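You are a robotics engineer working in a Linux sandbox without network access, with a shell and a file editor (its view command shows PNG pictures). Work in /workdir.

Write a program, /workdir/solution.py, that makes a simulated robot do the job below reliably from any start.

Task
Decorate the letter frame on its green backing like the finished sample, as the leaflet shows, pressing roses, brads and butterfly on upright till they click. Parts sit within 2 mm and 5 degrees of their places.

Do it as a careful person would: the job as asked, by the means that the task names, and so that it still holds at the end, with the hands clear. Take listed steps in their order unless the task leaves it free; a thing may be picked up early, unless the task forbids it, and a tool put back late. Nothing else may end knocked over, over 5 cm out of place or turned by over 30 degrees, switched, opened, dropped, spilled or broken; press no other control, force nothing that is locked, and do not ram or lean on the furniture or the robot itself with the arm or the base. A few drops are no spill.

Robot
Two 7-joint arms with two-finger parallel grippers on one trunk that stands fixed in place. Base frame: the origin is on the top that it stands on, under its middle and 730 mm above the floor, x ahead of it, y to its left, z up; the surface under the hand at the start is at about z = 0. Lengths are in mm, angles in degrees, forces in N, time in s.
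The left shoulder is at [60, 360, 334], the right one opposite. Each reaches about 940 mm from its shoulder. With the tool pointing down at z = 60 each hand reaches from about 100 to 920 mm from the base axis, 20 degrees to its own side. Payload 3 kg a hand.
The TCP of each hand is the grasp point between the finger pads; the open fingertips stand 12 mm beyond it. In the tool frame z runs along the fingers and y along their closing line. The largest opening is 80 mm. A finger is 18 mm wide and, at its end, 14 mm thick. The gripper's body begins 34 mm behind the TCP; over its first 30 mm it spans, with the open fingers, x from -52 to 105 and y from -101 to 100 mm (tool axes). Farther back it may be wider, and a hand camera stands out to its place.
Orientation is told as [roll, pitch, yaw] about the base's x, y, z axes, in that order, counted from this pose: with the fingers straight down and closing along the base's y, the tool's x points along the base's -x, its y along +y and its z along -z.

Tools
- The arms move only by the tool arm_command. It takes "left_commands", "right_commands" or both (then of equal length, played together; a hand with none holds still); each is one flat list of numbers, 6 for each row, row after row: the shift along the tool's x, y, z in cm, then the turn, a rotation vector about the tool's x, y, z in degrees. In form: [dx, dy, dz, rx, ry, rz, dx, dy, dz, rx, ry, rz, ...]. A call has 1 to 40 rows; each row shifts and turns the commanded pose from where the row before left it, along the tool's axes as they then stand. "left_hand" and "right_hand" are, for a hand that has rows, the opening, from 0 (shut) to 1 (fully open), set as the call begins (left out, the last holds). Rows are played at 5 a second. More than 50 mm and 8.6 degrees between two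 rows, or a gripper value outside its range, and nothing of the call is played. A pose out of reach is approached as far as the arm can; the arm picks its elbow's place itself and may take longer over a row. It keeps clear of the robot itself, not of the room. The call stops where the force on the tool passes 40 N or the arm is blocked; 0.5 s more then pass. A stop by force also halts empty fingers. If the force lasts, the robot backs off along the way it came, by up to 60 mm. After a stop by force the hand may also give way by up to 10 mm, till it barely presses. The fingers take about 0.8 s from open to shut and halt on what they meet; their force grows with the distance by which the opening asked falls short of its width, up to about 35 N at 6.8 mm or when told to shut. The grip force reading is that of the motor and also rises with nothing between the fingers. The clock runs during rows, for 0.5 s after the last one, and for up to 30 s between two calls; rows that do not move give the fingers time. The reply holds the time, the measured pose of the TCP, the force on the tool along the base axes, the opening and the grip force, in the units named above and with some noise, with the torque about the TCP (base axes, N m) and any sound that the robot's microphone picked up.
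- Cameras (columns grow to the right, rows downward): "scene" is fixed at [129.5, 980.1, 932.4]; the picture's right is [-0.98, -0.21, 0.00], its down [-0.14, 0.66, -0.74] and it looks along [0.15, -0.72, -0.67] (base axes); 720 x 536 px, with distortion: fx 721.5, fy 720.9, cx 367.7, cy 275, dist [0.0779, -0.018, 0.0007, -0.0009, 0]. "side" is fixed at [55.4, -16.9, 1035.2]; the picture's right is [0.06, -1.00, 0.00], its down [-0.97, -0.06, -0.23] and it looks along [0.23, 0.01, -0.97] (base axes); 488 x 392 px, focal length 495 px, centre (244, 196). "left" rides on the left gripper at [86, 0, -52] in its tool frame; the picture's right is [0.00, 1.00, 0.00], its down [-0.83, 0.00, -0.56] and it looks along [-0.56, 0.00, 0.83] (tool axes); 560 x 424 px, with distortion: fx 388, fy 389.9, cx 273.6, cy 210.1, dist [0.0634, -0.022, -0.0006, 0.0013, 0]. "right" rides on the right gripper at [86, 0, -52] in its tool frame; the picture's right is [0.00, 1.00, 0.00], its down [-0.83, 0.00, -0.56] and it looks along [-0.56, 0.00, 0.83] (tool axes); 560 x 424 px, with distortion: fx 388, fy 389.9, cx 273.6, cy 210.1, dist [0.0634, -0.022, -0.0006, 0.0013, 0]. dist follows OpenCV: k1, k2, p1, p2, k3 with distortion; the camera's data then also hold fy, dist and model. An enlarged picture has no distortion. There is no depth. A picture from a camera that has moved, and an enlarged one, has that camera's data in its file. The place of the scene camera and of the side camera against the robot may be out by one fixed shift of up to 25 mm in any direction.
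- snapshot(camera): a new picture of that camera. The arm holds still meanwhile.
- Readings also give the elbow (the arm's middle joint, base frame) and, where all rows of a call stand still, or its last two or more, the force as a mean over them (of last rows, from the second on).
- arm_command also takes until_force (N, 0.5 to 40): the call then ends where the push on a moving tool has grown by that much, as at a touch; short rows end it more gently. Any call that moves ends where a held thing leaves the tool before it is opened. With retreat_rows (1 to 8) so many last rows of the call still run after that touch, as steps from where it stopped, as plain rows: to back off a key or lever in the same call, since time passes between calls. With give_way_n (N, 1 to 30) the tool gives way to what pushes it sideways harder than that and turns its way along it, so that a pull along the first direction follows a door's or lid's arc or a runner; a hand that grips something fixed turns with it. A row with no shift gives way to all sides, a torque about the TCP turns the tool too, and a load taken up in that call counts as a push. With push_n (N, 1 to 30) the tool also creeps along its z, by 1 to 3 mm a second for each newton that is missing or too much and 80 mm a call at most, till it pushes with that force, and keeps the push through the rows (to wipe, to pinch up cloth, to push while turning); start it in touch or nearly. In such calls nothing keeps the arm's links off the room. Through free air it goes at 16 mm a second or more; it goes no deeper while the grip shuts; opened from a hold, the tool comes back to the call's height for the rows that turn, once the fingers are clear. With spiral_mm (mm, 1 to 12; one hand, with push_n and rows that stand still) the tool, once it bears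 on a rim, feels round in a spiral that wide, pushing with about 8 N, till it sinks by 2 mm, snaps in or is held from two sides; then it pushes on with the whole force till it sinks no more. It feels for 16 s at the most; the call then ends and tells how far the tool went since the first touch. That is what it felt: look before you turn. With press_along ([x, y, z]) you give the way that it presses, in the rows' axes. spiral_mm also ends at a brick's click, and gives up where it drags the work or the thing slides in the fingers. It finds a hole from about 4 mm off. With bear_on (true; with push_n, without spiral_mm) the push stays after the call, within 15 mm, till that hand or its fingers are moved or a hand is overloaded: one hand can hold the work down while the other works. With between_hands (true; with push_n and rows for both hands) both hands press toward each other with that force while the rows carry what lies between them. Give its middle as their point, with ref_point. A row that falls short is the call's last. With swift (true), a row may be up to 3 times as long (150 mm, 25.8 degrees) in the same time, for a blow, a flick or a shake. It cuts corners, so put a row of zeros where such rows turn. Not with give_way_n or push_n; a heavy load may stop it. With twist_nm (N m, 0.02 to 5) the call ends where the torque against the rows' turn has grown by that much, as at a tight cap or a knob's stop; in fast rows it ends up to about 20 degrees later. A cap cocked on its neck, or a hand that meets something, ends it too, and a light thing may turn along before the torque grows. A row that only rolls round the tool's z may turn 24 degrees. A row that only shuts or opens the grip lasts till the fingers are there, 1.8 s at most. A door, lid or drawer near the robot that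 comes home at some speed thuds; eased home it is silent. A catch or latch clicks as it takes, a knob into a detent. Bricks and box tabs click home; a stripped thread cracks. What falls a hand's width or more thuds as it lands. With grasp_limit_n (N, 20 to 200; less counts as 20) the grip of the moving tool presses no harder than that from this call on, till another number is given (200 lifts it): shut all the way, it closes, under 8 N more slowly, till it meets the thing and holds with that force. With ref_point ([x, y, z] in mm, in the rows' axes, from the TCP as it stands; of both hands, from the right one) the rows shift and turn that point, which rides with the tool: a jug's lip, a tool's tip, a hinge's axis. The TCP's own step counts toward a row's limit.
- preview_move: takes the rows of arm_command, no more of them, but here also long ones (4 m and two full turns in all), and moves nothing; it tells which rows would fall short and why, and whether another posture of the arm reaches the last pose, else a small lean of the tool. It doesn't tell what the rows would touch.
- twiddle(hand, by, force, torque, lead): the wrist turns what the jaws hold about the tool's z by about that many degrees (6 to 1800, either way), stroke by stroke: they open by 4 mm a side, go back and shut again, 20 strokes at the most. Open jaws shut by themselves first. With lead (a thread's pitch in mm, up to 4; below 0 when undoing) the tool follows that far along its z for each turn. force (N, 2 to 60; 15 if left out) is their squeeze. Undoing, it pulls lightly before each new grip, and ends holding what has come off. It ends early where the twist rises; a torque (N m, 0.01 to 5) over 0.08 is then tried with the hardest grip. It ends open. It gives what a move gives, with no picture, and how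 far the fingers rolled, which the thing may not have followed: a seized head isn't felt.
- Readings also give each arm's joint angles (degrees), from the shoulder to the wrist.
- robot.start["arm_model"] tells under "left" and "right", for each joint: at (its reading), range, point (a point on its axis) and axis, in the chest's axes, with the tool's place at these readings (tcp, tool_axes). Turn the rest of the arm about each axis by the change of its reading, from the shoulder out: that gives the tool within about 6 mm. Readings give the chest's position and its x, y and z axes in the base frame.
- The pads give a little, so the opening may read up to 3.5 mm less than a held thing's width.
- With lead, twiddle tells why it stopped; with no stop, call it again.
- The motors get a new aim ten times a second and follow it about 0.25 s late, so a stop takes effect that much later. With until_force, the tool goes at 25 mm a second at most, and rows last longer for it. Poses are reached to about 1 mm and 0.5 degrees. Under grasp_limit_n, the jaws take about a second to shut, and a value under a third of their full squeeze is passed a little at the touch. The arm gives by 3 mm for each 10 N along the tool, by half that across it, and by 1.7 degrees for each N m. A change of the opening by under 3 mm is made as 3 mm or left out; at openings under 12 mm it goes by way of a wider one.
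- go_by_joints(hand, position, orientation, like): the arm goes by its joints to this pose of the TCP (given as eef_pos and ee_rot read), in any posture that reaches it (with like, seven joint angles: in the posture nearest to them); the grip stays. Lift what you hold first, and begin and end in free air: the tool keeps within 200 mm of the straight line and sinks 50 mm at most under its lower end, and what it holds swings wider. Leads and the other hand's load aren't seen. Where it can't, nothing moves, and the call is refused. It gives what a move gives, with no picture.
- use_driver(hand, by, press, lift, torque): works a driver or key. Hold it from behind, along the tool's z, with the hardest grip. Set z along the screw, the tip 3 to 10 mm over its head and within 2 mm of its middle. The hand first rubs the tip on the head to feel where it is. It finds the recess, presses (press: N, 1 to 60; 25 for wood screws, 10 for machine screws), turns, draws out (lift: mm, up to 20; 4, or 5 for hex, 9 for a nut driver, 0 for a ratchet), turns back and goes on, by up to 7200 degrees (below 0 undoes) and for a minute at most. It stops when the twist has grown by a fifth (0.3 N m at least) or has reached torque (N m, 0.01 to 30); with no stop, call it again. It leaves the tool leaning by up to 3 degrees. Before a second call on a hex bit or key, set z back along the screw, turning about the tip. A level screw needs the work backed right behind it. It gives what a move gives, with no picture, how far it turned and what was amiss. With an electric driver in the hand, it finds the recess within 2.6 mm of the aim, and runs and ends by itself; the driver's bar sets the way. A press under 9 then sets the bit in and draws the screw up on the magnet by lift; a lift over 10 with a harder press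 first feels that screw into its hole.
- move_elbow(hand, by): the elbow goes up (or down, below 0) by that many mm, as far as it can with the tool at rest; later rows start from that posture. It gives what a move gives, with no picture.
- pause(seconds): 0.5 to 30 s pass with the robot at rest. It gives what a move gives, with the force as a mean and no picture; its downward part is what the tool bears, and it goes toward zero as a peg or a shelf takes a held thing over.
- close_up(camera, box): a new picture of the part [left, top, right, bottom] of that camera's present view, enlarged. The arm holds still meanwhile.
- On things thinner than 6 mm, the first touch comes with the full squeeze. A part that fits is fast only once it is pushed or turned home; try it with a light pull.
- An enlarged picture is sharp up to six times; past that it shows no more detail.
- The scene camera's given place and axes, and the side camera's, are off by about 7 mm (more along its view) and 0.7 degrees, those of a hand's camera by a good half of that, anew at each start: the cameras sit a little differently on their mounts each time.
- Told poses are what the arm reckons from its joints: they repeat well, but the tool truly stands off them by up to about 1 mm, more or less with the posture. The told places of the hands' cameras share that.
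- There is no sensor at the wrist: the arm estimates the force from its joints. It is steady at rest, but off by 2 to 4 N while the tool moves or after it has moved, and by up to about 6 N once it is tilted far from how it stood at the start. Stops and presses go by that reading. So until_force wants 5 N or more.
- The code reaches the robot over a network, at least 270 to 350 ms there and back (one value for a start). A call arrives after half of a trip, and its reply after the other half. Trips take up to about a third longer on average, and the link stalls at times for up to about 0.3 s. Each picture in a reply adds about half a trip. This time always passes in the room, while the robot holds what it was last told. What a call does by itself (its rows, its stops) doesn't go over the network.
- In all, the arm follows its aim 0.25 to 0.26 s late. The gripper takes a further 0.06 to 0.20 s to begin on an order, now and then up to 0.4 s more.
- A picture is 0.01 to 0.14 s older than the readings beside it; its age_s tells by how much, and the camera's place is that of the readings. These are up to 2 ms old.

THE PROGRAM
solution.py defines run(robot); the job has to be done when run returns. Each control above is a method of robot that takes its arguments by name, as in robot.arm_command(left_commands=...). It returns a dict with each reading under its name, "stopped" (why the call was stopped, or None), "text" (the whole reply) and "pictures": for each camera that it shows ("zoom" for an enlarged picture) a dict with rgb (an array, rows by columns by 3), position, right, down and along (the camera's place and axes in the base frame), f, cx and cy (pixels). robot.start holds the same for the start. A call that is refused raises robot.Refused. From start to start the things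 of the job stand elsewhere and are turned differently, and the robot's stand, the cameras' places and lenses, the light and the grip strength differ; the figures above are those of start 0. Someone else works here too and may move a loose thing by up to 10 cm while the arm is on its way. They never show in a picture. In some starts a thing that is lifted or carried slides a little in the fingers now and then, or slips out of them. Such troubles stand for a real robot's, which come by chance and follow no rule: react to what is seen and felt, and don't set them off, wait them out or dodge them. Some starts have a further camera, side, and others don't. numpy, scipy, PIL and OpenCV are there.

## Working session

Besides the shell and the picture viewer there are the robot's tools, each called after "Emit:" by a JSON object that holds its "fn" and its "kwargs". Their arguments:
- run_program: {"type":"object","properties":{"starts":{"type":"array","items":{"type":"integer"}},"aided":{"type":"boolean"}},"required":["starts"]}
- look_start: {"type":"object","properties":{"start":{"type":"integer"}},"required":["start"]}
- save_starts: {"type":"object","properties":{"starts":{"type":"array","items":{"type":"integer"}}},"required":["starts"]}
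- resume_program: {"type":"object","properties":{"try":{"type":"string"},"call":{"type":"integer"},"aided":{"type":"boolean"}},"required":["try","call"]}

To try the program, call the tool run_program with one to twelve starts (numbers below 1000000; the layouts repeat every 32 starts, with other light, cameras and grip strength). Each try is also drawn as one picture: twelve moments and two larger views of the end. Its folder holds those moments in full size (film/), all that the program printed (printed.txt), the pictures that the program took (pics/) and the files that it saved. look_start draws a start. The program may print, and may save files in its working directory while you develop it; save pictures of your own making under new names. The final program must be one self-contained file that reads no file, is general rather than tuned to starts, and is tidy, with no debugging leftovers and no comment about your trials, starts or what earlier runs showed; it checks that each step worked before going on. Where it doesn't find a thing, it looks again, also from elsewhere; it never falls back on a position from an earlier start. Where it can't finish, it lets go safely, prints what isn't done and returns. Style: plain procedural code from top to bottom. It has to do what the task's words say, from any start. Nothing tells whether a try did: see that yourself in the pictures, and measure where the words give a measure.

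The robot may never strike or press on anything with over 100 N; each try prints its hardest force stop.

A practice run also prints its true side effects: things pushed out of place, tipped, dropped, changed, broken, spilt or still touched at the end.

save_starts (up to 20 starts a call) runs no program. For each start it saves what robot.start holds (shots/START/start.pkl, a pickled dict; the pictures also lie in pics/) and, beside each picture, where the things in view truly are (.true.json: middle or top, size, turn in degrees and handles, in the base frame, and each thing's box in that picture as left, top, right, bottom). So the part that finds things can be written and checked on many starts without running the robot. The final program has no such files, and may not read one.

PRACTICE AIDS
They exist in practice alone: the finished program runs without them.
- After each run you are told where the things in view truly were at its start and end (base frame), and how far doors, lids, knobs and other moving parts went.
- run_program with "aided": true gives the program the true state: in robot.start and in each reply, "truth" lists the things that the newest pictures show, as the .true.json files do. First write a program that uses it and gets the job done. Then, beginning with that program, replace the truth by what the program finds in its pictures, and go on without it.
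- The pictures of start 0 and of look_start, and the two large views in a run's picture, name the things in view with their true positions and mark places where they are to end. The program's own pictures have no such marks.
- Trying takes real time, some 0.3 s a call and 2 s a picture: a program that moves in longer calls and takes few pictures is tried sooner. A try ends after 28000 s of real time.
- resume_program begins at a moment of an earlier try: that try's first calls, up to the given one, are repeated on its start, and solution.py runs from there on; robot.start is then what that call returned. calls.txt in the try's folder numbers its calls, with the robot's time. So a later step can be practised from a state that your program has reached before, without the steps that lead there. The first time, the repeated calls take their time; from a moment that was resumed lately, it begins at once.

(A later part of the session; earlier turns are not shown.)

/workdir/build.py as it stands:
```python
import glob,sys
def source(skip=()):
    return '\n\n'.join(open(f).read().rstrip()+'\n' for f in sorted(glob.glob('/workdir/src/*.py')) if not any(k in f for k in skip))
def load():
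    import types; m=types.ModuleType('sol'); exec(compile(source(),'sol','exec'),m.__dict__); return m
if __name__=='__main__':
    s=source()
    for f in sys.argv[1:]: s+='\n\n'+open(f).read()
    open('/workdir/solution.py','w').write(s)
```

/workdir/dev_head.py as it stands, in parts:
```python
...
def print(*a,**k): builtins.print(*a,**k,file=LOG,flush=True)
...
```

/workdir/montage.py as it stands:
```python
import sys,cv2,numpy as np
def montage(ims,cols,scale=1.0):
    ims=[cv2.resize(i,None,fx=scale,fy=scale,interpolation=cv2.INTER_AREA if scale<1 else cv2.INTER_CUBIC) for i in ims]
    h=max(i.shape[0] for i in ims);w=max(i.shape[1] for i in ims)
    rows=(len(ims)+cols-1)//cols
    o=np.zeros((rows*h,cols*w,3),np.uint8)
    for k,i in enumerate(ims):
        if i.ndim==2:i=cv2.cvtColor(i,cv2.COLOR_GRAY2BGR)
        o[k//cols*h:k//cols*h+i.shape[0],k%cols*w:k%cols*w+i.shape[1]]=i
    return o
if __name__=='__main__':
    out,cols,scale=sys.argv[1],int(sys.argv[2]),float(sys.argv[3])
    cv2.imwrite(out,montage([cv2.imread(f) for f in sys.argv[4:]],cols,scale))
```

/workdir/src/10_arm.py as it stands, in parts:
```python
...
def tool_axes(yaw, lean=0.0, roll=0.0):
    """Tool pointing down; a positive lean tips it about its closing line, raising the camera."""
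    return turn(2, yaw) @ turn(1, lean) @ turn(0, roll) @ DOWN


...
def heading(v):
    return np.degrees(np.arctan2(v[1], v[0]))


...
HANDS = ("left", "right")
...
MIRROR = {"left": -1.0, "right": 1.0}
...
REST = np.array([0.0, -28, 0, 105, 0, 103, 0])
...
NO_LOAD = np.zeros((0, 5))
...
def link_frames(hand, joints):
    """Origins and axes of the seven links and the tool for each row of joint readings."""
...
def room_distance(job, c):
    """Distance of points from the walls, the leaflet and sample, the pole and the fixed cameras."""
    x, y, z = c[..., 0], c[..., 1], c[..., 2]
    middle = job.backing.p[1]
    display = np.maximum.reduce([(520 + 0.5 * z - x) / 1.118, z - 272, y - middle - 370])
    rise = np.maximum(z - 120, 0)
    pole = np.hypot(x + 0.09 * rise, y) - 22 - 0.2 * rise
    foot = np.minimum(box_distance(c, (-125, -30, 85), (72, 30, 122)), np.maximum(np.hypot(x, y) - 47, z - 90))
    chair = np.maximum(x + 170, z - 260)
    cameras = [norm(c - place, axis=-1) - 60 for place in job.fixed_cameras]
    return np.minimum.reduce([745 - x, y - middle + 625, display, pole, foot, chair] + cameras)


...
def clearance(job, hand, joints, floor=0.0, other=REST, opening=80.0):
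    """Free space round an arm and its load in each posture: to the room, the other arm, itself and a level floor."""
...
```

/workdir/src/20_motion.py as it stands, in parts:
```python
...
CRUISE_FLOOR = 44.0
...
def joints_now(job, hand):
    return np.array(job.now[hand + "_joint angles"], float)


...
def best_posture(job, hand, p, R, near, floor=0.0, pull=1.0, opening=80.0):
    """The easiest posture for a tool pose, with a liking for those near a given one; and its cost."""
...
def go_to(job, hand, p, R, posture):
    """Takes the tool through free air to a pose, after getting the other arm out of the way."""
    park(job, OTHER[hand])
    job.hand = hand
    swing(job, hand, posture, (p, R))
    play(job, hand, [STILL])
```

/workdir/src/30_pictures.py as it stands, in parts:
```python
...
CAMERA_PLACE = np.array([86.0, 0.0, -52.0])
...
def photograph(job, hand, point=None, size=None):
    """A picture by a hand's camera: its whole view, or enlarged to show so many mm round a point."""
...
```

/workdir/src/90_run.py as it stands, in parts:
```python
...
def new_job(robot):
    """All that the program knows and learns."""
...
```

```bash
cd /workdir; awk '/SEAT frame/{f=1} f' runs/017_start70/log.txt | grep -v '^ident' | cut -c1-330 | head -60
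```

```text
SEAT frame [0.0,0.0,0.0] t 153.7 real 210 cpu 41 call 96 OK [0.19,-0.33,-0.89] yaw 0.0 tilt 0.0 [0.4,2.0,0.0] s0.82 
plan curled swirl left [379.0,-345.2,21.0] yaw 171 lean 1 w 28.5 cost 2.6 direct
  [97] t158.4 go_ r [428.5,-358.5,611.1] [-0.2,0.0,-0.2] F[3.4,1.5,-1.8] o47.8/0.3 [-0,-28,0,105,0,103,0]  
  [98] t160.3 go_ l [473.1,318.1,599.8] [1.4,0.9,-17.5] F[-2.4,-0.4,-0.3] o79.9/0.1 [5,-21,1,100,-1,101,-12]  the left wrist leant on something, up to 123 N hardest press of base, trunk or arm so far: 111 N stops so far: 1 stopped (left hand): the arm was blocked (hand on something outside); the commanded pose is now the measure
Setback: the arm was stopped on its way
plan curled swirl left [379.0,-345.2,21.0] yaw -9 lean -1 w 28.5 cost 2.3 direct
  [99] t161.9 go_ l [473.5,316.6,599.8] [1.4,0.8,-17.5] F[-3.6,0.5,0.0] o79.9/0.0 [5,-21,1,100,-1,101,-11]  the left wrist leant on something, up to 35 N hardest press of base, trunk or arm so far: 111 N stops so far: 2 stopped (left hand): the arm was blocked (hand on something outside); the commanded pose is now the measured o
Setback: the arm was stopped on its way
plan curled swirl right [407.2,-347.8,21.2] yaw 35 lean -3 w 12.3 cost 4.4 direct
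  [100] t163.7 go_ l [427.5,359.8,611.6] [-0.3,0.0,0.1] F[-1.3,-0.7,-2.5] o79.9/0.1 [1,-28,-1,105,0,103,0]  hardest press of base, trunk or arm so far: 111 N stops so far: 2 
  [101] t166.3 go_ r [503.7,-326.6,366.5] [3.7,-1.9,20.6] F[1.9,1.9,-0.2] o47.8/0.1 [-5,-20,7,134,7,65,-22]  hardest press of base, trunk or arm so far: 111 N stops so far: 2 
  [102] t168.3 go_ r [419.4,-345.0,152.3] [2.1,-3.2,35.0] F[2.3,0.1,-0.4] o47.8/0.0 [-10,-12,14,164,14,27,-44]  hardest press of base, trunk or arm so far: 111 N stops so far: 2 
  [103] t169.3 arm r [419.4,-344.9,152.4] [2.2,-3.1,35.0] F[2.4,0.1,-0.4] o47.8/0.1   hardest press of base, trunk or arm so far: 111 N stops so far: 2 
plan curled swirl right [407.6,-347.5,21.3] yaw 35 lean -1 w 12.3 cost -0.7 direct
  [105] t172.2 arm r [407.3,-347.7,66.3] [1.2,-1.2,35.0] F[2.9,1.1,-0.1] o21.3/0.0  {'right_hand': 0.27} hardest press of base, trunk or arm so far: 111 N stops so far: 2 
measure [48, 49] curled swirl [392.1,-345.4,3.3] yaw 80.0 tilt 4.7 s0.49 moved [0.71,1.13,-2.94] [2.4,-2.3,-1.3]
Setback: the curled swirl does not show as it should
  [107] t174.5 arm r [407.4,-347.6,66.5] [0.7,-1.1,35.0] F[2.3,1.1,-0.4] o29.4/0.0  {'right_hand': 0.37} hardest press of base, trunk or arm so far: 111 N stops so far: 2 
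  [108] t176.2 arm r [419.2,-340.1,145.7] [0.7,-1.1,35.0] F[2.8,2.7,1.5] o29.4/0.2   hardest press of base, trunk or arm so far: 111 N stops so far: 2 
  [109] t178.3 go_ r [386.7,-302.9,338.8] [-0.2,34.0,96.9] F[1.7,3.3,-0.8] o29.4/0.1 [2,-37,23,153,-21,71,-69]  hardest press of base, trunk or arm so far: 111 N stops so far: 2 
  [110] t179.4 arm r [386.9,-302.9,338.6] [-0.1,34.0,96.8] F[1.5,3.4,-0.7] o29.4/0.0   hardest press of base, trunk or arm so far: 111 N stops so far: 2 
plan curled swirl left [304.3,-370.5,22.0] yaw 174 lean -4 w 28.5 cost 2.2 direct
  [113] t184.5 go_ r [428.0,-359.9,612.3] [0.1,0.0,-0.2] F[3.8,2.5,-0.7] o29.4/0.0 [-0,-28,0,105,0,103,0]  hardest press of base, trunk or arm so far: 111 N stops so far: 2 
  [114] t186.1 go_ l [482.8,301.5,592.2] [1.4,0.5,-19.8] F[-2.7,0.9,1.3] o79.9/0.1 [6,-20,2,101,-1,99,-12]  the left wrist leant on something, up to 40 N hardest press of base, trunk or arm so far: 111 N stops so far: 3, the hardest at 55 N stopped (left hand): the force on the tool passed its limit at 55 N (the readings are fro
Setback: the arm was stopped on its way
plan curled swirl left [304.3,-370.5,22.0] yaw -6 lean 4 w 28.5 cost 1.4 direct
  [115] t188.2 go_ l [482.9,301.0,592.2] [1.3,0.4,-19.7] F[-2.0,0.3,1.2] o79.9/0.2 [6,-20,2,101,-1,99,-12]  the left wrist leant on something, up to 39 N hardest press of base, trunk or arm so far: 111 N stops so far: 4, the hardest at 55 N stopped (left hand): the arm was blocked (hand on something outside); the commanded pose 
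Setback: the arm was stopped on its way
plan curled swirl left [332.5,-371.6,20.1] yaw -142 lean -4 w 12.3 cost 1.6 direct
  [116] t189.8 go_ l [482.8,300.5,592.2] [1.2,0.4,-19.7] F[-2.5,-0.3,0.5] o79.9/0.1 [6,-20,2,101,-1,99,-12]  the left wrist leant on something, up to 38 N hardest press of base, trunk or arm so far: 111 N stops so far: 5, the hardest at 55 N stopped (left hand): the arm was blocked (hand on something outside); the commanded pose
Setback: the arm was stopped on its way
plan curled swirl left [332.5,-371.6,20.1] yaw 38 lean 4 w 12.3 cost 2.1 direct
  [117] t191.4 go_ l [482.9,300.2,592.2] [1.2,0.4,-19.5] F[-2.9,0.5,0.6] o79.9/0.0 [6,-20,2,101,-1,99,-12]  the left wrist leant on something, up to 39 N hardest press of base, trunk or arm so far: 111 N stops so far: 6, the hardest at 55 N stopped (left hand): the arm was blocked (hand on something outside); the commanded pose 
Setback: the arm was stopped on its way
plan curled swirl right [332.5,-371.6,20.1] yaw 38 lean 4 w 12.3 cost 10.3 direct
  [118] t193.4 go_ l [428.0,360.2,612.1] [-0.2,0.1,0.0] F[-1.2,0.3,-0.7] o79.9/0.0 [1,-28,-1,105,-0,103,0]  the left wrist leant on something, up to 6 N hardest press of base, trunk or arm so far: 111 N stops so far: 6, the hardest at 55 N 
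  [119] t196.4 go_ r [350.1,-361.2,148.6] [1.6,4.3,38.3] F[2.7,-0.9,-0.1] o29.4/0.0 [55,-43,-69,168,-57,53,1]  hardest press of base, trunk or arm so far: 111 N stops so far: 6, the hardest at 55 N 
  [120] t197.4 arm r [350.4,-361.4,148.9] [1.6,4.3,38.2] F[2.7,-0.8,-0.2] o29.4/0.1   hardest press of base, trunk or arm so far: 111 N stops so far: 6, the hardest at 55 N 
plan curled swirl right [332.3,-372.0,20.9] yaw -143 lean 4 w 12.3 cost 7.0 direct
  [122] t201.3 go_ r [463.8,-410.6,243.3] [14.6,-14.6,-18.2] F[4.5,2.3,-1.6] o29.4/0.1 [5,-23,-15,162,15,24,-6]  hardest press of base, trunk or arm so far: 111 N stops so far: 6, the hardest at 55 N 
  [123] t204.0 go_ r [453.0,-510.5,172.3] [24.1,-12.6,-82.1] F[1.7,2.7,1.0] o29.4/0.1 [-40,-3,34,157,85,-4,-12]  hardest press of base, trunk or arm so far: 111 N stops so far: 6, the hardest at 55 N 
  [124] t206.6 go_ r [321.5,-389.1,150.2] [-3.5,3.7,-142.8] F[1.7,1.2,0.1] o29.4/0.0 [-95,19,93,151,154,-32,-16]  hardest press of base, trunk or arm so far: 111 N stops so far: 6, the hardest at 55 N 
  [125] t207.7 arm r [321.8,-389.2,150.2] [-3.5,3.7,-142.7] F[1.8,1.5,-0.3] o29.4/0.1   hardest press of base, trunk or arm so far: 111 N stops so far: 6, the hardest at 55 N 
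plan curled swirl right [303.3,-371.0,21.5] yaw 174 lean -1 w 28.5 cost 7.5 direct
  [127] t211.1 go_ r [440.8,-540.7,195.1] [21.5,-23.4,-92.0] F[1.4,3.5,0.1] o29.4/0.1 [-80,3,77,151,99,-24,-22]  hardest press of base, trunk or arm so far: 111 N stops so far: 6, the hardest at 55 N 
  [128] t213.8 go_ r [580.2,-495.9,290.2] [1.9,-54.6,-22.9] F[1.7,2.7,-0.1] o29.4/0.1 [-91,4,86,153,29,-31,-19]  hardest press of base, trunk or arm so far: 111 N stops so far: 6, the hardest at 55 N 
  [129] t216.3 go_ r [590.3,-327.8,293.9] [-43.1,-39.1,67.9] F[4.2,2.4,-1.4] o29.4/0.0 [-87,-1,80,154,-32,-32,-22]  hardest press of base, trunk or arm so far: 111 N stops so far: 6, the hardest at 55 N 
  [130] t218.8 go_ r [448.9,-249.4,204.6] [-33.1,-6.9,120.7] F[6.1,1.5,-1.0] o29.4/0.0 [-80,-6,72,155,-94,-31,-25]  hardest press of base, trunk or arm so far: 111 N stops so far: 6, the hardest at 55 N 
  [131] t221.3 go_ r [289.4,-368.5,152.2] [0.4,-0.7,174.2] F[2.3,2.7,0.5] o29.4/0.0 [-80,-14,69,156,-155,-32,-28]  hardest press of base, trunk or arm so far: 111 N stops so far: 6, the hardest at 55 N 
  [132] t222.3 arm r [289.5,-368.4,152.3] [0.4,-0.8,174.2] F[2.3,2.6,0.4] o29.4/0.1   hardest press of base, trunk or arm so far: 111 N stops so far: 6, the hardest at 55 N 
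plan curled swirl right [303.7,-370.9,21.8] yaw 175 lean -2 w 28.5 cost 4.5 direct
  [134] t225.2 arm r [304.4,-370.5,67.0] [-0.5,-1.7,174.6] F[0.7,1.9,-0.9] o37.3/0.0  {'right_hand': 0.47} hardest press of base, trunk or arm so far: 111 N stops so far: 6, the hardest at 55 N 
measure [54, 55] curled swirl [315.1,-371.7,5.5] yaw 84.4 tilt 1.4 s0.81 moved [-0.19,0.15,-0.98] [0.0,-0.4,-0.1]
settle curled swirl [315.3,-371.9,5.8] yaw 83.9 tilt 0.0
plan curled swirl right [303.3,-370.6,20.8] yaw 174 lean 0 w 28.5 cost 2.9 direct
  [136] t229.9 arm r [303.1,-370.3,23.2] [-0.2,0.0,174.0] F[2.1,1.8,1.9] o37.3/0.0  {'until_force': 8.0, 'right_hand': 0.47} hardest press of base, trunk or arm so far: 111 N stops so far: 6, the hardest at 55 N 
  [137] t232.6 arm r [303.2,-370.2,23.3] [-0.2,0.1,174.0] F[2.1,1.7,2.0] o27.8/22.3  {'grasp_limit_n': 25.0, 'right_hand': 0.0} hardest press of base, trunk or arm so far: 111 N stops so far: 6, the hardest at 55 N 
hold 56 curled swirl shift [0.42,-0.28,0.1] turn [-0.0,0.0,0.4] s0.85 at [12.4,-0.2,17.3] axis [0.001,-0.004,-1.0]
  [139] t234.3 arm r [303.3,-369.3,26.6] [-0.2,0.1,174.0] F[1.0,0.2,0.0] o27.8/22.4   hardest press of base, trunk or arm so far: 111 N stops so far: 7, the hardest at 55 N stopped in row 2 (right hand): the arm was blocked (arm near the robot's body); the commanded pose is now the measured one STOP
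Setback: there is no free way for the arm
```

View /workdir/runs/017_start70/film.png

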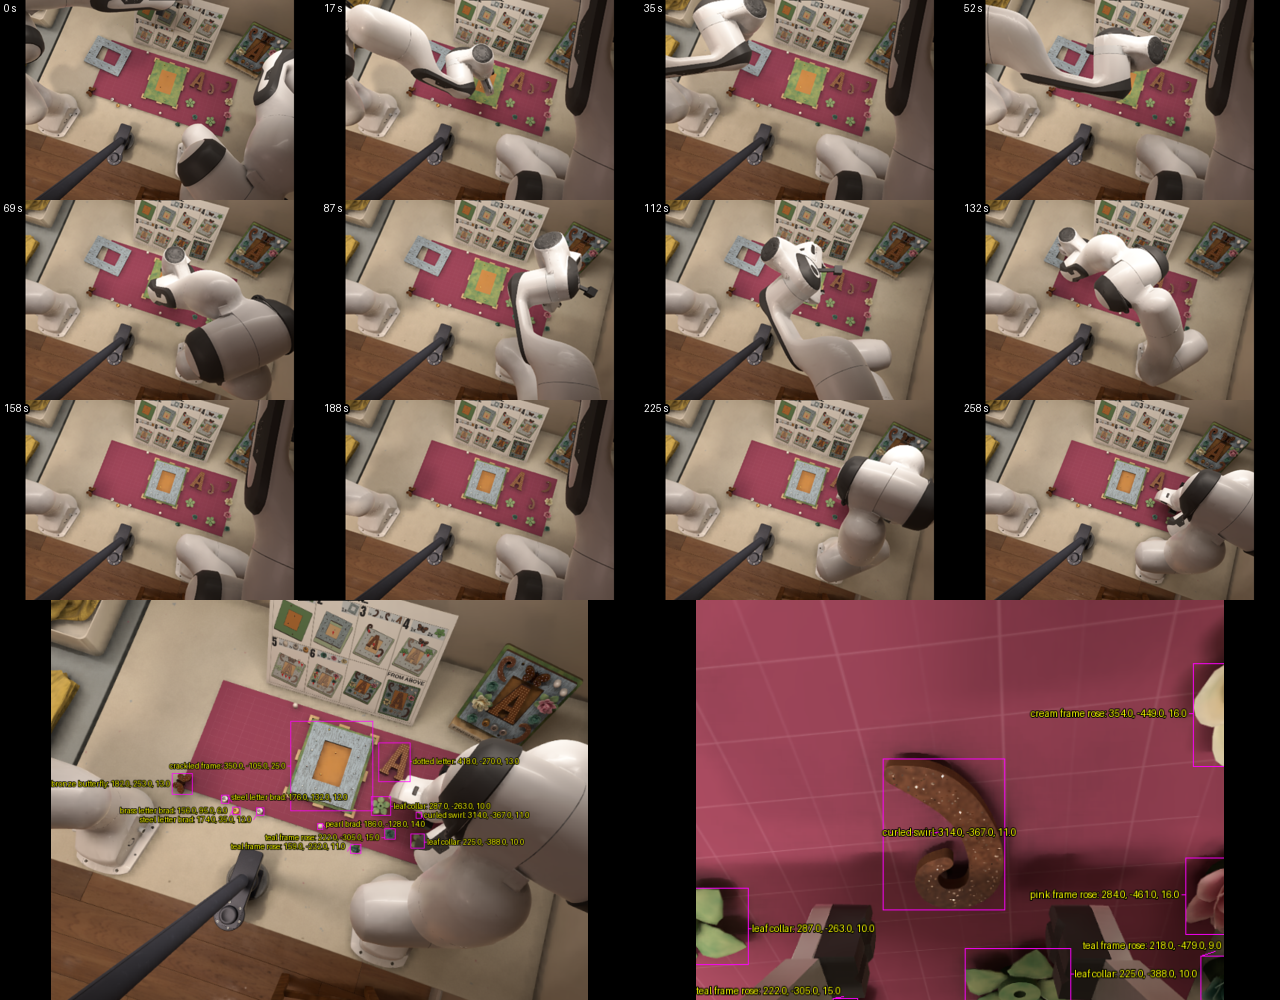

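Emit:
{"fn": "save_starts", "kwargs": {"starts": [70,74,96,101]}}

```text
shots/70: start.pkl, pics/000_scene.true.json, pics/000_right.true.json, pics/000_left.true.json, pics/000_side.true.json
shots/74: start.pkl, pics/000_scene.true.json, pics/000_right.true.json, pics/000_left.true.json, pics/000_side.true.json
shots/96: start.pkl, pics/000_scene.true.json, pics/000_right.true.json, pics/000_left.true.json, pics/000_side.true.json
shots/101: start.pkl, pics/000_scene.true.json, pics/000_right.true.json, pics/000_left.true.json, pics/000_side.true.json
```

```bash
cd /workdir; python3 - <<'E'
import pickle,glob,numpy as np
for d in sorted(glob.glob('shots/*'),key=lambda s:int(s.split('/')[1])):
    s=pickle.load(open(d+'/start.pkl','rb'))
    print(d[6:],*[f"{k} {np.round(v['position']).astype(int).tolist()}" for k,v in s['pictures'].items() if k in('scene','side')],'L',np.round(s['left_eef_pos']).astype(int).tolist(),'R',np.round(s['right_eef_pos']).astype(int).tolist())
E
```

```text
0 scene [130, 980, 932] side [55, -17, 1035] L [525, 193, 289] R [596, -340, 312]
1 scene [86, -175, 1018] side [287, 623, 428] L [611, -17, 332] R [428, -478, 351]
2 scene [444, 629, 693] side [-34, -40, 1050] L [545, 44, 244] R [437, -405, 318]
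3 scene [200, 795, 712] side [11, 30, 1083] L [547, 117, 264] R [529, -274, 252]
4 scene [469, 817, 647] side [-34, 64, 999] L [536, 325, 294] R [634, -110, 256]
5 scene [599, 680, 689] side [-124, 64, 1051] L [484, 33, 284] R [535, -444, 257]
6 scene [162, 666, 676] side [16, -74, 1046] L [580, -58, 303] R [425, -499, 297]
7 scene [273, 842, 766] side [71, -27, 1055] L [524, 246, 295] R [601, -212, 251]
8 scene [454, 609, 662] side [-107, 157, 1360] L [589, -100, 268] R [402, -442, 288]
9 scene [193, 757, 773] side [17, 122, 1024] L [558, 373, 252] R [554, -148, 324]
10 scene [52, 43, 1041] side [506, 215, 1381] L [619, 169, 269] R [521, -290, 276]
11 scene [318, 596, 735] side [-25, -21, 1051] L [485, 24, 253] R [433, -460, 351]
12 scene [-85, 315, 820] side [-111, -304, 1358] L [485, -4, 283] R [379, -413, 295]
13 scene [-96, 298, 878] side [444, -59, 1055] L [669, 143, 347] R [469, -378, 306]
14 scene [-178, 292, 741] side [-38, 72, 1340] L [571, -83, 327] R [429, -451, 351]
15 scene [471, 390, 813] side [48, -69, 1026] L [552, -93, 344] R [475, -492, 283]
16 scene [259, 747, 614] side [89, 96, 1019] L [580, 244, 260] R [502, -278, 252]
17 scene [169, 704, 687] side [-36, -93, 1011] L [541, 144, 351] R [584, -300, 285]
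18 scene [248, 659, 714] side [-92, 48, 988] L [470, 119, 258] R [506, -374, 276]
19 scene [104, 796, 688] side [-73, 64, 1000] L [456, 325, 302] R [554, -80, 292]
20 scene [37, -100, 1051] side [330, 502, 1382] L [471, 280, 333] R [636, -238, 319]
21 scene [239, 807, 780] side [-78, -40, 1059] L [506, 250, 334] R [594, -321, 268]
22 scene [370, 471, 891] side [-40, -10, 1025] L [484, -28, 346] R [372, -421, 272]
23 scene [407, 720, 723] side [-60, 188, 1038] L [590, 76, 282] R [487, -462, 270]
24 scene [51, 57, 1121] side [226, 732, 849] L [504, 133, 323] R [461, -238, 326]
25 scene [162, 751, 383] side [-112, 114, 1334] L [619, 27, 342] R [487, -431, 286]
26 scene [256, 1066, 969] side [63, 35, 1037] L [532, 387, 298] R [571, -156, 251]
27 scene [463, 619, 834] side [-109, -71, 1350] L [677, 129, 339] R [512, -317, 302]
28 scene [110, 762, 715] side [-79, 70, 1030] L [648, 239, 304] R [548, -309, 333]
29 scene [348, 615, 680] side [98, -193, 1054] L [538, -29, 293] R [497, -436, 350]
30 scene [221, 906, 713] side [89, 74, 1096] L [536, 405, 256] R [556, -145, 277]
31 scene [453, 598, 604] side [67, 24, 992] L [609, -76, 328] R [396, -474, 292]
70 scene [74, -182, 1068] side [602, 600, 629] L [583, -28, 323] R [392, -554, 292]
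74 scene [6, 104, 1036] side [413, -300, 1371] L [560, 193, 281] R [582, -277, 251]
96 scene [222, 625, 775] side [-40, 62, 967] L [586, 264, 257] R [577, -298, 314]
101 scene [-84, -2, 862] side [127, 13, 1070] L [558, 47, 322] R [476, -414, 275]
```

```bash
cd /workdir; python3 montage.py v/a.png 2 1 shots/70/pics/000_scene.png shots/70/pics/000_side.png shots/74/pics/000_side.png shots/101/pics/000_scene.png; grep -h 'leant' runs/*/log.txt | grep -v 'up to [0-9] N' | cut -c1-220 | sed 's/hardest.*//' | head -30; grep -c leant runs/*/log.txt | grep -v ':0'
```

```text
  [98] t160.3 go_ l [473.1,318.1,599.8] [1.4,0.9,-17.5] F[-2.4,-0.4,-0.3] o79.9/0.1 [5,-21,1,100,-1,101,-12]  the left wrist leant on something, up to 123 N 
  [99] t161.9 go_ l [473.5,316.6,599.8] [1.4,0.8,-17.5] F[-3.6,0.5,0.0] o79.9/0.0 [5,-21,1,100,-1,101,-11]  the left wrist leant on something, up to 35 N 
  [114] t186.1 go_ l [482.8,301.5,592.2] [1.4,0.5,-19.8] F[-2.7,0.9,1.3] o79.9/0.1 [6,-20,2,101,-1,99,-12]  the left wrist leant on something, up to 40 N 
  [115] t188.2 go_ l [482.9,301.0,592.2] [1.3,0.4,-19.7] F[-2.0,0.3,1.2] o79.9/0.2 [6,-20,2,101,-1,99,-12]  the left wrist leant on something, up to 39 N 
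  [116] t189.8 go_ l [482.8,300.5,592.2] [1.2,0.4,-19.7] F[-2.5,-0.3,0.5] o79.9/0.1 [6,-20,2,101,-1,99,-12]  the left wrist leant on something, up to 38 N 
  [117] t191.4 go_ l [482.9,300.2,592.2] [1.2,0.4,-19.5] F[-2.9,0.5,0.6] o79.9/0.0 [6,-20,2,101,-1,99,-12]  the left wrist leant on something, up to 39 N 
  [612] t1045.3 go_ l [532.2,238.4,569.1] [4.2,-0.4,-7.6] F[-0.9,0.7,1.3] o32.2/0.0 [15,-10,1,95,-4,95,8]  the left wrist leant on something, up to 83 N 
  [613] t1046.6 go_ l [514.6,262.8,569.9] [3.9,1.3,-6.5] F[0.2,1.8,1.5] o32.2/0.2 [14,-13,0,98,-4,97,7]  the left wrist leant on something, up to 59 N 
  [614] t1049.4 go_ l [533.0,-56.3,468.4] [-9.2,8.6,11.8] F[-1.4,0.5,2.1] o32.2/0.0 [30,12,9,84,11,82,50]  the left wrist leant on something, up to 13 N 
  [653] t1103.7 go_ l [496.5,272.3,578.8] [-3.2,-0.3,3.5] F[1.0,2.4,2.5] o32.2/0.2 [8,-18,1,102,3,95,13]  the left wrist leant on something, up to 59 N 
runs/017_start70/log.txt:7
runs/017_start96/log.txt:5
```

View /workdir/v/a.png

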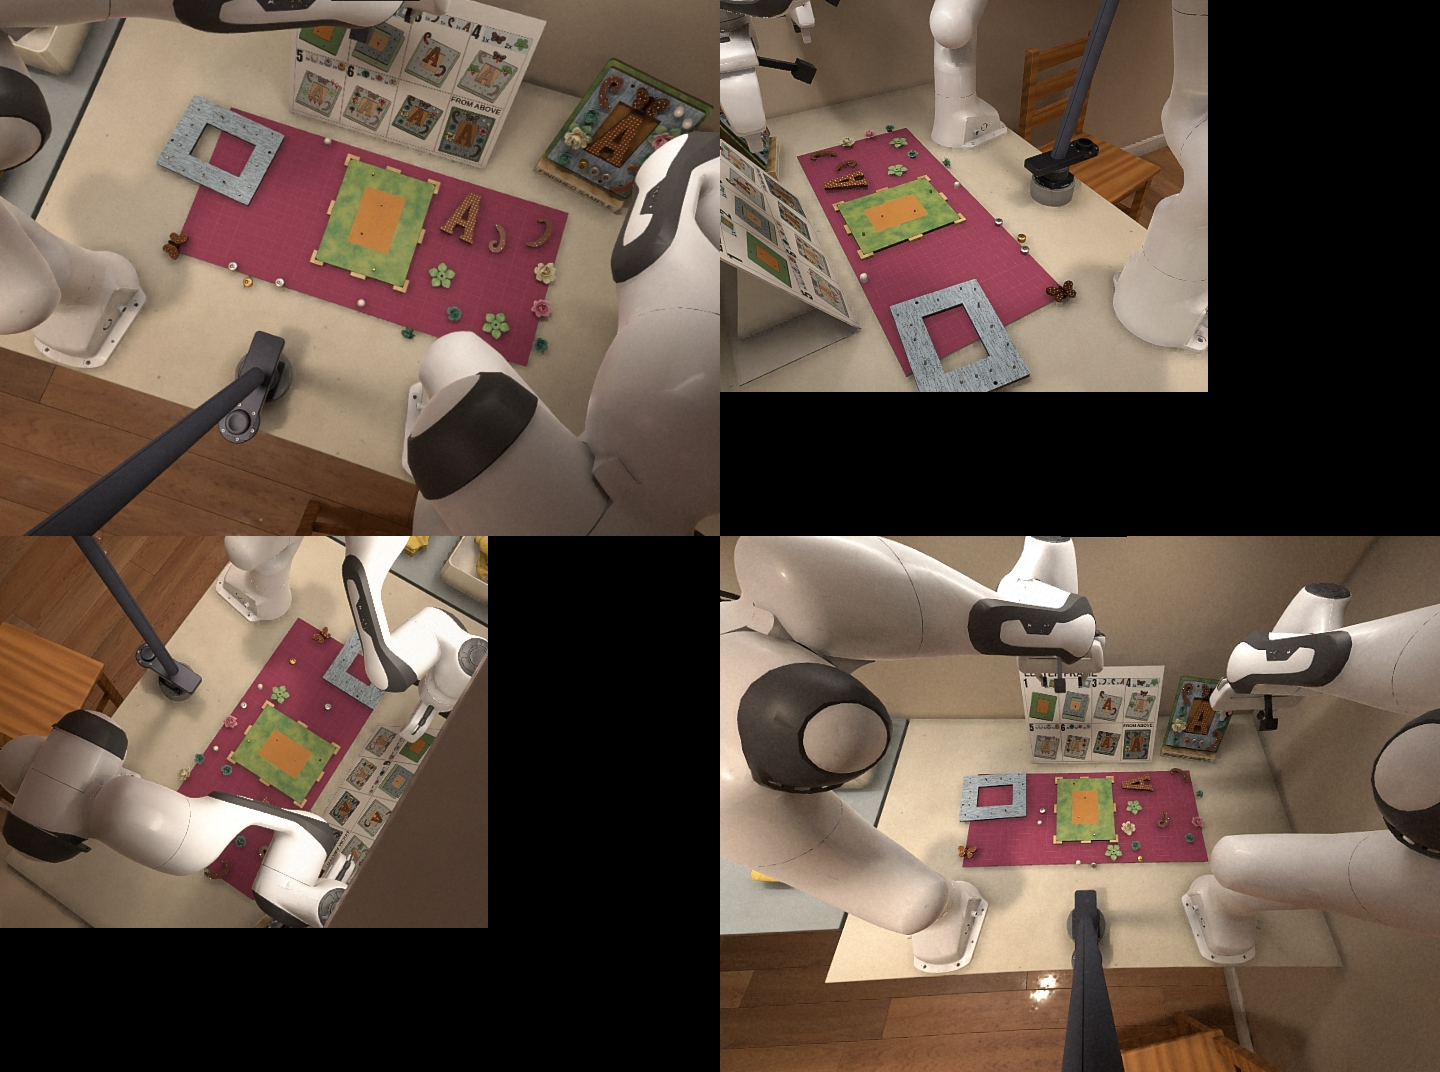

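```bash
cd /workdir; python3 montage.py v/a.png 3 .8 shots/10/pics/000_side.png shots/13/pics/000_side.png shots/20/pics/000_side.png shots/8/pics/000_side.png shots/12/pics/000_side.png shots/27/pics/000_side.png shots/25/pics/000_side.png shots/14/pics/000_side.png  shots/25/pics/000_scene.png; python3 - <<'E'
from vw import *
for J in ([5,-21,1,100,-1,101,-12],[6,-20,2,101,-1,99,-12],[15,-10,1,95,-4,95,8],[14,-13,0,98,-4,97,7],[30,12,9,84,11,82,50],[8,-18,1,102,3,95,13],REST):
    o,a=link_frames('left',np.array(J,float)); print(J,'elbow',o[0,3].round(),'wrist',o[0,5].round(),'j7',o[0,6].round())
E
grep -n -A1 -B3 'leant' runs/017_start96/log.txt | cut -c1-420 | sed 's/hardest press[^s]*stops/stops/' | head -24
```

```text
[5, -21, 1, 100, -1, 101, -12] elbow [ 24. 362. 659.] wrist [383. 323. 813.] j7 [471. 315. 813.]
[6, -20, 2, 101, -1, 99, -12] elbow [ 29. 360. 659.] wrist [392. 308. 801.] j7 [479. 297. 801.]
[15, -10, 1, 95, -4, 95, 8] elbow [ 85. 352. 660.] wrist [446. 248. 775.] j7 [531. 224. 775.]
[14, -13, 0, 98, -4, 97, 7] elbow [ 69. 358. 660.] wrist [433. 267. 776.] j7 [519. 246. 773.]
[30, 12, 9, 84, 11, 82, 50] elbow [179. 276. 626.] wrist [485.  33. 669.] j7 [555. -21. 672.]
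[8, -18, 1, 102, 3, 95, 13] elbow [ 41. 361. 660.] wrist [409. 303. 782.] j7 [496. 288. 784.]
[  0. -28.   0. 105.   0. 103.   0.] elbow [-16. 360. 652.] wrist [340. 360. 819.] j7 [428. 360. 819.]
713-Setback: the cream rose is not where it was seen
714-  [610] t1040.3 arm l [353.2,-368.2,151.8] [0.9,-0.9,-35.7] F[-0.8,2.3,0.1] o32.2/0.0  {'left_hand': 0.4} 
715-  [611] t1043.4 go_ l [585.7,-4.4,455.8] [6.5,-1.5,-19.4] F[-0.3,1.9,3.0] o32.2/0.0 [28,16,11,80,-10,85,20]  
716:  [612] t1045.3 go_ l [532.2,238.4,569.1] [4.2,-0.4,-7.6] F[-0.9,0.7,1.3] o32.2/0.0 [15,-10,1,95,-4,95,8]  the left wrist leant on something, up to 83 N hardest press of base, trunk or arm so far: 33 N stops so far: 1, the hardest at 151 N stopped (left hand): the force on the tool passed its limit at 151 N (the readings are from after the stop); the commanded pose is now the measured one STOP
717-Trying another viewpoint: the arm was stopped on its way
718:  [613] t1046.6 go_ l [514.6,262.8,569.9] [3.9,1.3,-6.5] F[0.2,1.8,1.5] o32.2/0.2 [14,-13,0,98,-4,97,7]  the left wrist leant on something, up to 59 N hardest press of base, trunk or arm so far: 44 N stops so far: 2, the hardest at 151 N stopped (left hand): the arm was blocked; the commanded pose is now the measured one STOP
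719-Trying another viewpoint: the arm was stopped on its way
720:  [614] t1049.4 go_ l [533.0,-56.3,468.4] [-9.2,8.6,11.8] F[-1.4,0.5,2.1] o32.2/0.0 [30,12,9,84,11,82,50]  the left wrist leant on something, up to 13 N hardest press of base, trunk or arm so far: 44 N stops so far: 2, the hardest at 151 N 
721-  [615] t1052.2 go_ l [375.0,-330.1,339.3] [0.2,34.1,42.2] F[-0.7,3.0,0.3] o32.2/0.0 [46,37,17,71,25,68,94]  hardest press of base, trunk or arm so far: 44 N stops so far: 2, the hardest at 151 N 
--
754-ident 241 11 [323.0,-361.0,6.0] None
755-ident 242 11 [334.0,-369.0,0.0] None
756-  [652] t1101.2 go_ l [558.6,3.4,451.0] [-10.1,8.2,12.6] F[0.3,1.4,2.2] o32.2/0.0 [20,8,13,92,11,79,44]  hardest press of base, trunk or arm so far: 44 N stops so far: 2, the hardest at 151 N 
757:  [653] t1103.7 go_ l [496.5,272.3,578.8] [-3.2,-0.3,3.5] F[1.0,2.4,2.5] o32.2/0.2 [8,-18,1,102,3,95,13]  the left wrist leant on something, up to 59 N hardest press of base, trunk or arm so far: 48 N stops so far: 3, the hardest at 151 N stopped (left hand): the arm was blocked; the commanded pose is now the measured one STOP
758-Trying another viewpoint: the arm was stopped on its way
759:  [654] t1105.2 go_ l [427.9,360.4,611.1] [-0.1,-0.3,-0.1] F[0.2,0.5,2.7] o32.2/0.1 [0,-28,-0,105,0,103,-0]  the left wrist leant on something, up to 9 N hardest press of base, trunk or arm so far: 48 N stops so far: 3, the hardest at 151 N 
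760-  [655] t1107.2 go_ r [536.1,-455.7,425.5] [-27.3,17.9,43.1] F[2.1,1.0,-0.3] o23.2/0.1 [-13,-19,11,130,-31,64,-38]  hardest press of base, trunk or arm so far: 48 N stops so far: 3, the hardest at 151 N 
```

View /workdir/v/a.png

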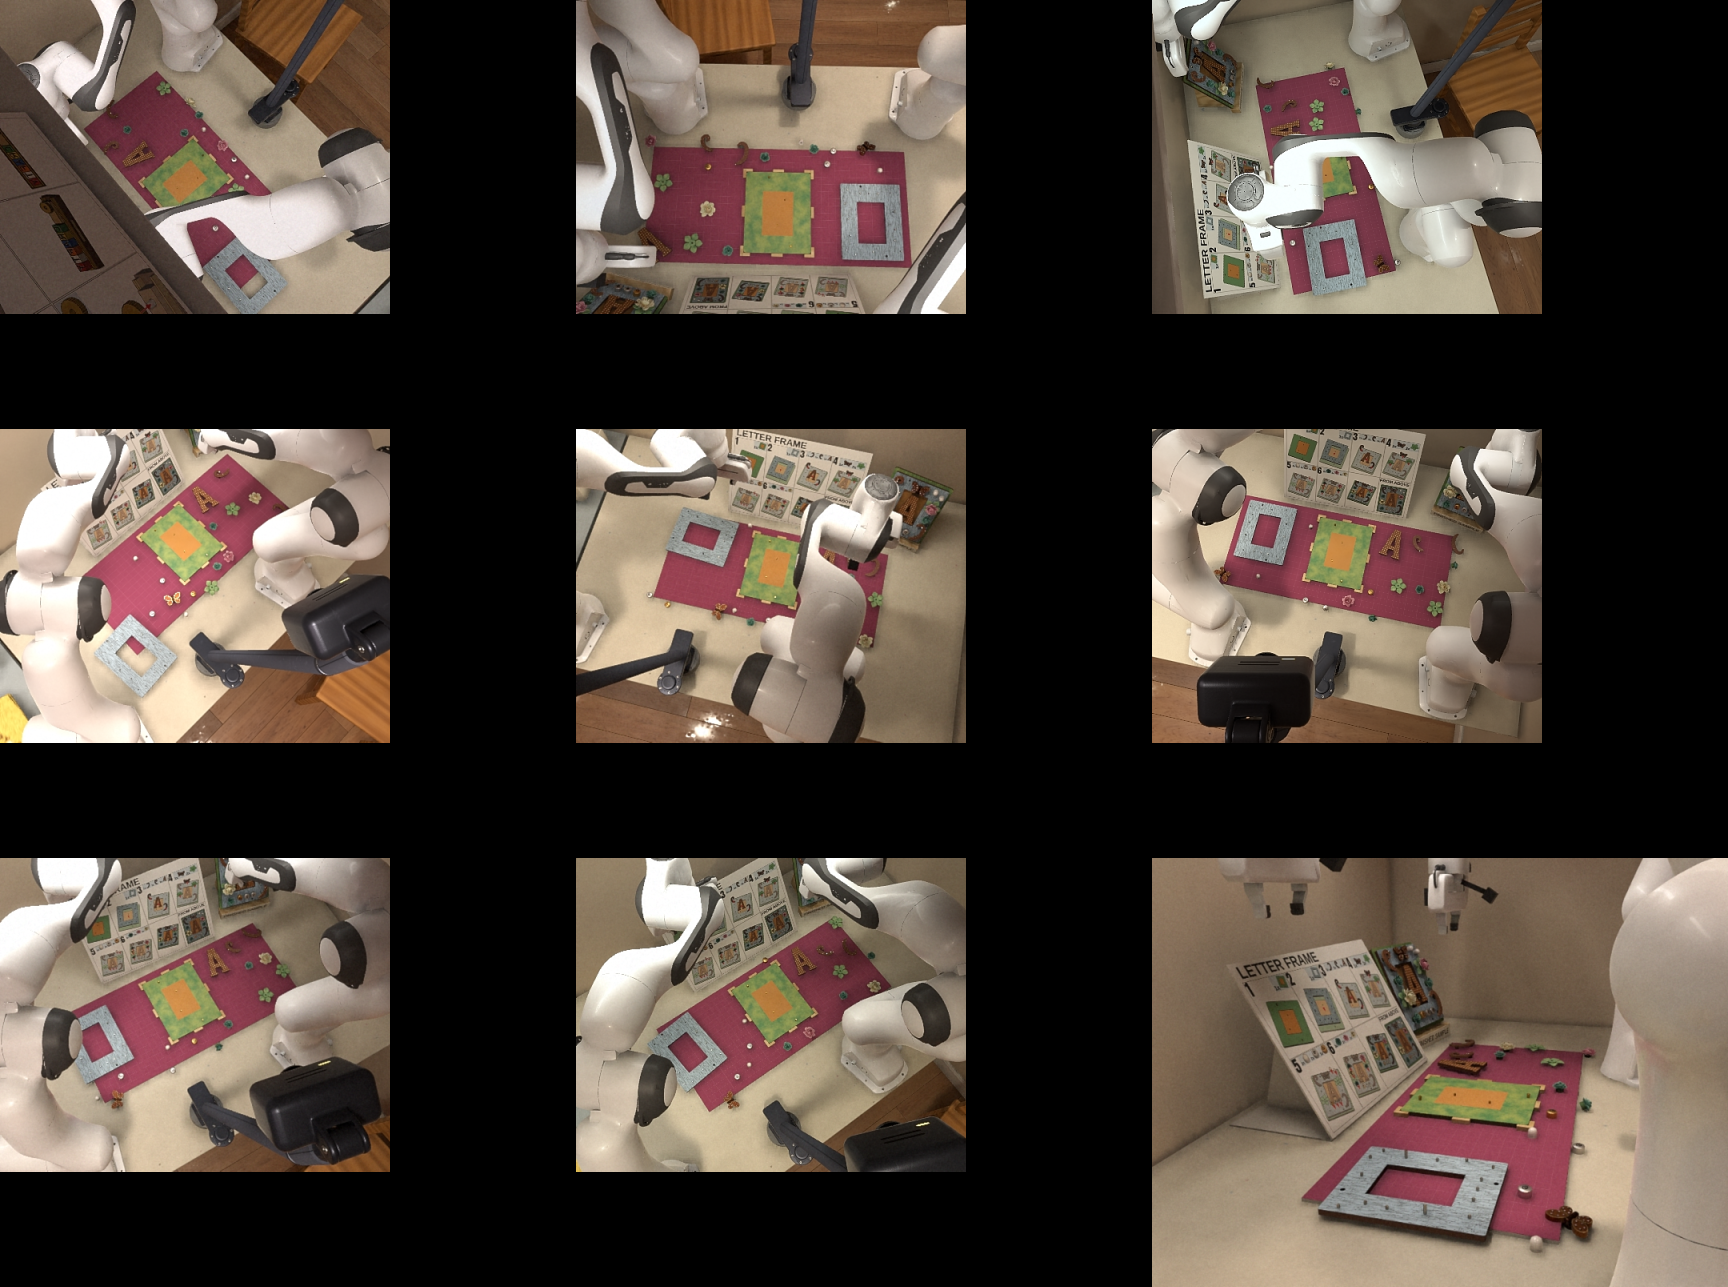

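```bash
cd /workdir
cat > exp_room.py <<'E'
def _run(robot):
    job=new_job(robot); job.backing.p[1]=0
    for hand,y in (('left',250),('right',-150)):
      for x,z,yaw,lean in ((380,330,0,-85),(380,330,45*-MIRROR[hand],-70),(380,330,45*MIRROR[hand],-75),(300,520,0,-70),(300,400,90*-MIRROR[hand],-60)):
        p=np.array([x,y,z],float); R=tool_axes(yaw,lean)
        J,c=best_posture(job,hand,p,R,joints_now(job,hand),CRUISE_FLOOR)
        print(hand,p,yaw,lean,c)
        if c<20:
            try: go_to(job,hand,p,R,J); photograph(job,hand)
            except Setback as e: print(e)
E
python3 - <<'E'
def sub(f,a,b):
    s=open(f).read(); assert s.count(a)==1,(f,a,s.count(a)); open(f,'w').write(s.replace(a,b))
sub('/workdir/src/10_arm.py','''    return np.minimum.reduce([745 - x, y - middle + 625, display, pole, foot, chair] + cameras)''','''    shelf = np.hypot(np.maximum(490 - x, 0), np.maximum(820 - z, 0))
    return np.minimum.reduce([745 - x, y - middle + 625, display, pole, foot, chair, shelf] + cameras)''')
sub('/workdir/src/10_arm.py','''from the walls, the leaflet and sample, the pole''','''from the walls, the wall shelf, the leaflet and sample, the pole''')
E
python3 build.py dev_head.py exp_room.py; python3 - <<'E'
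from vw import *
job=SimpleNamespace(backing=SimpleNamespace(p=np.array([350,0,14.])),fixed_cameras=[],load={h:NO_LOAD for h in HANDS})
print(clearance(job,'left',REST[None]))
for hand,y in (('left',250),('right',-150)):
  for x,z,yaw,lean in ((380,330,0,-85),(380,330,45*-MIRROR[hand],-70),(380,330,45*MIRROR[hand],-75),(300,520,0,-70),(300,400,90*-MIRROR[hand],-60)):
    print(hand,best_posture(job,hand,np.array([x,y,z],float),tool_axes(yaw,lean),REST,44))
E
```

```text
[14.91]
left (None, inf)
left (array([  4.92, -47.19,  43.42, 167.3 , -50.72,  54.78, 117.  ]), np.float64(7.22785067819983))
left (array([  56.55,  -71.74,  -80.47,  166.57, -152.04,   -2.2 ,   75.  ]), np.float64(8.851229155701457))
left (None, inf)
left (array([ -30.51,   86.89,  118.8 ,  128.02,  -23.  ,  165.31, -129.  ]), np.float64(3.456522081965781))
right (array([  -9.68,  -66.78,   59.37,  167.12, -115.2 ,   11.4 , -189.  ]), np.float64(6.464482050306376))
right (array([ -6.81, -41.1 ,  63.85, 152.98, -39.49,  60.56, 117.  ]), np.float64(98.53909866912505))
right (array([  49.17,  -45.09,  -20.74,  167.43,  159.14,   18.05, -177.  ]), np.float64(9.62623189134333))
right (array([ 33.57, -74.2 ,  19.57, 165.13, -42.55,  41.79,  69.  ]), np.float64(2.259384973562912))
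right (array([ -12.71,   85.99,  114.59,  113.29,  -24.93,  164.29, -123.  ]), np.float64(3.1573156566846734))
```

```bash
cd /workdir; cat > exp_room.py <<'E'
def _run(robot):
    job=new_job(robot); job.backing.p[1]=0
    for hand,target in (('left',(520,-500,850)),('left',(520,-100,850)),('left',(520,300,850)),('left',(520,700,850)),('left',(200,900,700)),('right',(520,500,850)),('right',(520,100,850)),('right',(400,-600,800)),('right',(0,0,900))):
        best=None
        for _ in range(250):
            c=job.random.uniform((100,-350,250),(480,350,600))+[0,-150*MIRROR[hand],0]; d=np.array(target)-c
            if norm(d)<450: continue
            R=tool_axes(heading(d),-56-np.degrees(np.arctan2(d[2],norm(d[:2])))+12); p=c-R@CAMERA_PLACE
            J,cost=best_posture(job,hand,p,R,joints_now(job,hand),CRUISE_FLOOR+100,.3)
            if J is not None and clearance(job,hand,J[None])[0]>45 and (best is None or cost<best[0]): best=(cost,p,R,J)
        print(hand,target,best and best[0])
        if best:
            try: go_to(job,hand,*best[1:]); photograph(job,hand)
            except Setback as e: print(e)
E
python3 build.py dev_head.py exp_room.py
```

```text
(no output)
```

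Emit:
{"fn": "run_program", "kwargs": {"starts": [96,70]}}

```text
start 96: the program ran to its end; ended at 62 s after 40 calls; force stops 0; side effects: none; picture: runs/019_start96/film.png
truly, at the start (base frame, mm): crackled frame middle [427.0, 317.0, 17.0], turned -84.0 degrees; dotted letter middle [441.0, -171.0, 13.0], turned -102.0 degrees; curled swirl middle [195.0, -358.0, 8.0], turned 145.0 degrees; long swirl middle [442.0, -316.0, 11.0], turned 174.0 degrees; leaf collar middle [339.0, -172.0, 10.0], turned 120.0 degrees; leaf collar middle [365.0, -267.0, 10.0], turned -165.0 degrees; cream frame rose middle [343.0, -358.0, 16.0], turned 39.0 degrees; pink frame rose middle [275.0, -325.0, 16.0], turned -90.0 degrees; teal frame rose middle [213.0, -116.0, 15.0], turned 83.0 degrees; teal frame rose middle [268.0, -154.0, 15.0], turned -15.0 degrees; teal frame rose middle [157.0, -256.0, 9.0], turned 135.0 degrees; bronze butterfly middle [333.0, 165.0, 13.0], turned 80.0 degrees; brass letter brad middle [292.0, 273.0, 12.0], turned 157.0 degrees; steel letter brad middle [258.0, 118.0, 12.0], turned 174.0 degrees; steel letter brad middle [160.0, 29.0, 6.0], turned -63.0 degrees; pearl brad middle [231.0, 176.0, 14.0], turned -19.0 degrees
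truly, at the end (base frame, mm): crackled frame middle [427.0, 317.0, 17.0], turned -84.0 degrees; dotted letter middle [441.0, -171.0, 13.0], turned -102.0 degrees; curled swirl middle [195.0, -358.0, 8.0], turned 145.0 degrees; long swirl middle [442.0, -316.0, 11.0], turned 174.0 degrees; leaf collar middle [339.0, -172.0, 10.0], turned 120.0 degrees; leaf collar middle [365.0, -267.0, 10.0], turned -165.0 degrees; cream frame rose middle [343.0, -358.0, 16.0], turned 39.0 degrees; pink frame rose middle [275.0, -325.0, 16.0], turned -90.0 degrees; teal frame rose middle [213.0, -116.0, 15.0], turned 83.0 degrees; teal frame rose middle [268.0, -154.0, 15.0], turned -15.0 degrees; teal frame rose middle [157.0, -256.0, 9.0], turned 135.0 degrees; bronze butterfly middle [333.0, 165.0, 13.0], turned 80.0 degrees; brass letter brad middle [292.0, 273.0, 12.0], turned 157.0 degrees; steel letter brad middle [258.0, 118.0, 12.0], turned 174.0 degrees; steel letter brad middle [160.0, 29.0, 6.0], turned -63.0 degrees; pearl brad middle [231.0, 176.0, 14.0], turned -19.0 degrees

start 70: the program ran to its end; ended at 60 s after 37 calls; force stops 0; side effects: none; picture: runs/019_start70/film.png
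truly, at the start (base frame, mm): crackled frame middle [395.0, 239.0, 17.0], turned 173.0 degrees; dotted letter middle [418.0, -270.0, 13.0], turned -98.0 degrees; curled swirl middle [391.0, -344.0, 11.0], turned 81.0 degrees; long swirl middle [428.0, -421.0, 11.0], turned -100.0 degrees; leaf collar middle [287.0, -263.0, 10.0], turned -60.0 degrees; leaf collar middle [225.0, -388.0, 10.0], turned -161.0 degrees; cream frame rose middle [354.0, -449.0, 16.0], turned -144.0 degrees; pink frame rose middle [284.0, -461.0, 16.0], turned -55.0 degrees; teal frame rose middle [218.0, -479.0, 9.0], turned -89.0 degrees; teal frame rose middle [159.0, -232.0, 11.0], turned 59.0 degrees; teal frame rose middle [222.0, -305.0, 15.0], turned -179.0 degrees; bronze butterfly middle [182.0, 253.0, 13.0], turned 172.0 degrees; brass letter brad middle [156.0, 95.0, 6.0], turned -171.0 degrees; steel letter brad middle [174.0, 35.0, 12.0], turned -7.0 degrees; steel letter brad middle [176.0, 132.0, 12.0], turned -143.0 degrees; pearl brad middle [186.0, -128.0, 14.0], turned 78.0 degrees
truly, at the end (base frame, mm): crackled frame middle [395.0, 239.0, 17.0], turned 173.0 degrees; dotted letter middle [418.0, -270.0, 13.0], turned -98.0 degrees; curled swirl middle [391.0, -344.0, 11.0], turned 81.0 degrees; long swirl middle [428.0, -421.0, 11.0], turned -100.0 degrees; leaf collar middle [287.0, -263.0, 10.0], turned -60.0 degrees; leaf collar middle [225.0, -388.0, 10.0], turned -161.0 degrees; cream frame rose middle [354.0, -449.0, 16.0], turned -144.0 degrees; pink frame rose middle [284.0, -461.0, 16.0], turned -55.0 degrees; teal frame rose middle [218.0, -479.0, 9.0], turned -89.0 degrees; teal frame rose middle [159.0, -232.0, 11.0], turned 59.0 degrees; teal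 frame rose middle [222.0, -305.0, 15.0], turned -179.0 degrees; bronze butterfly middle [182.0, 253.0, 13.0], turned 172.0 degrees; brass letter brad middle [156.0, 95.0, 6.0], turned -171.0 degrees; steel letter brad middle [174.0, 35.0, 12.0], turned -7.0 degrees; steel letter brad middle [176.0, 132.0, 12.0], turned -143.0 degrees; pearl brad middle [186.0, -128.0, 14.0], turned 78.0 degrees
```

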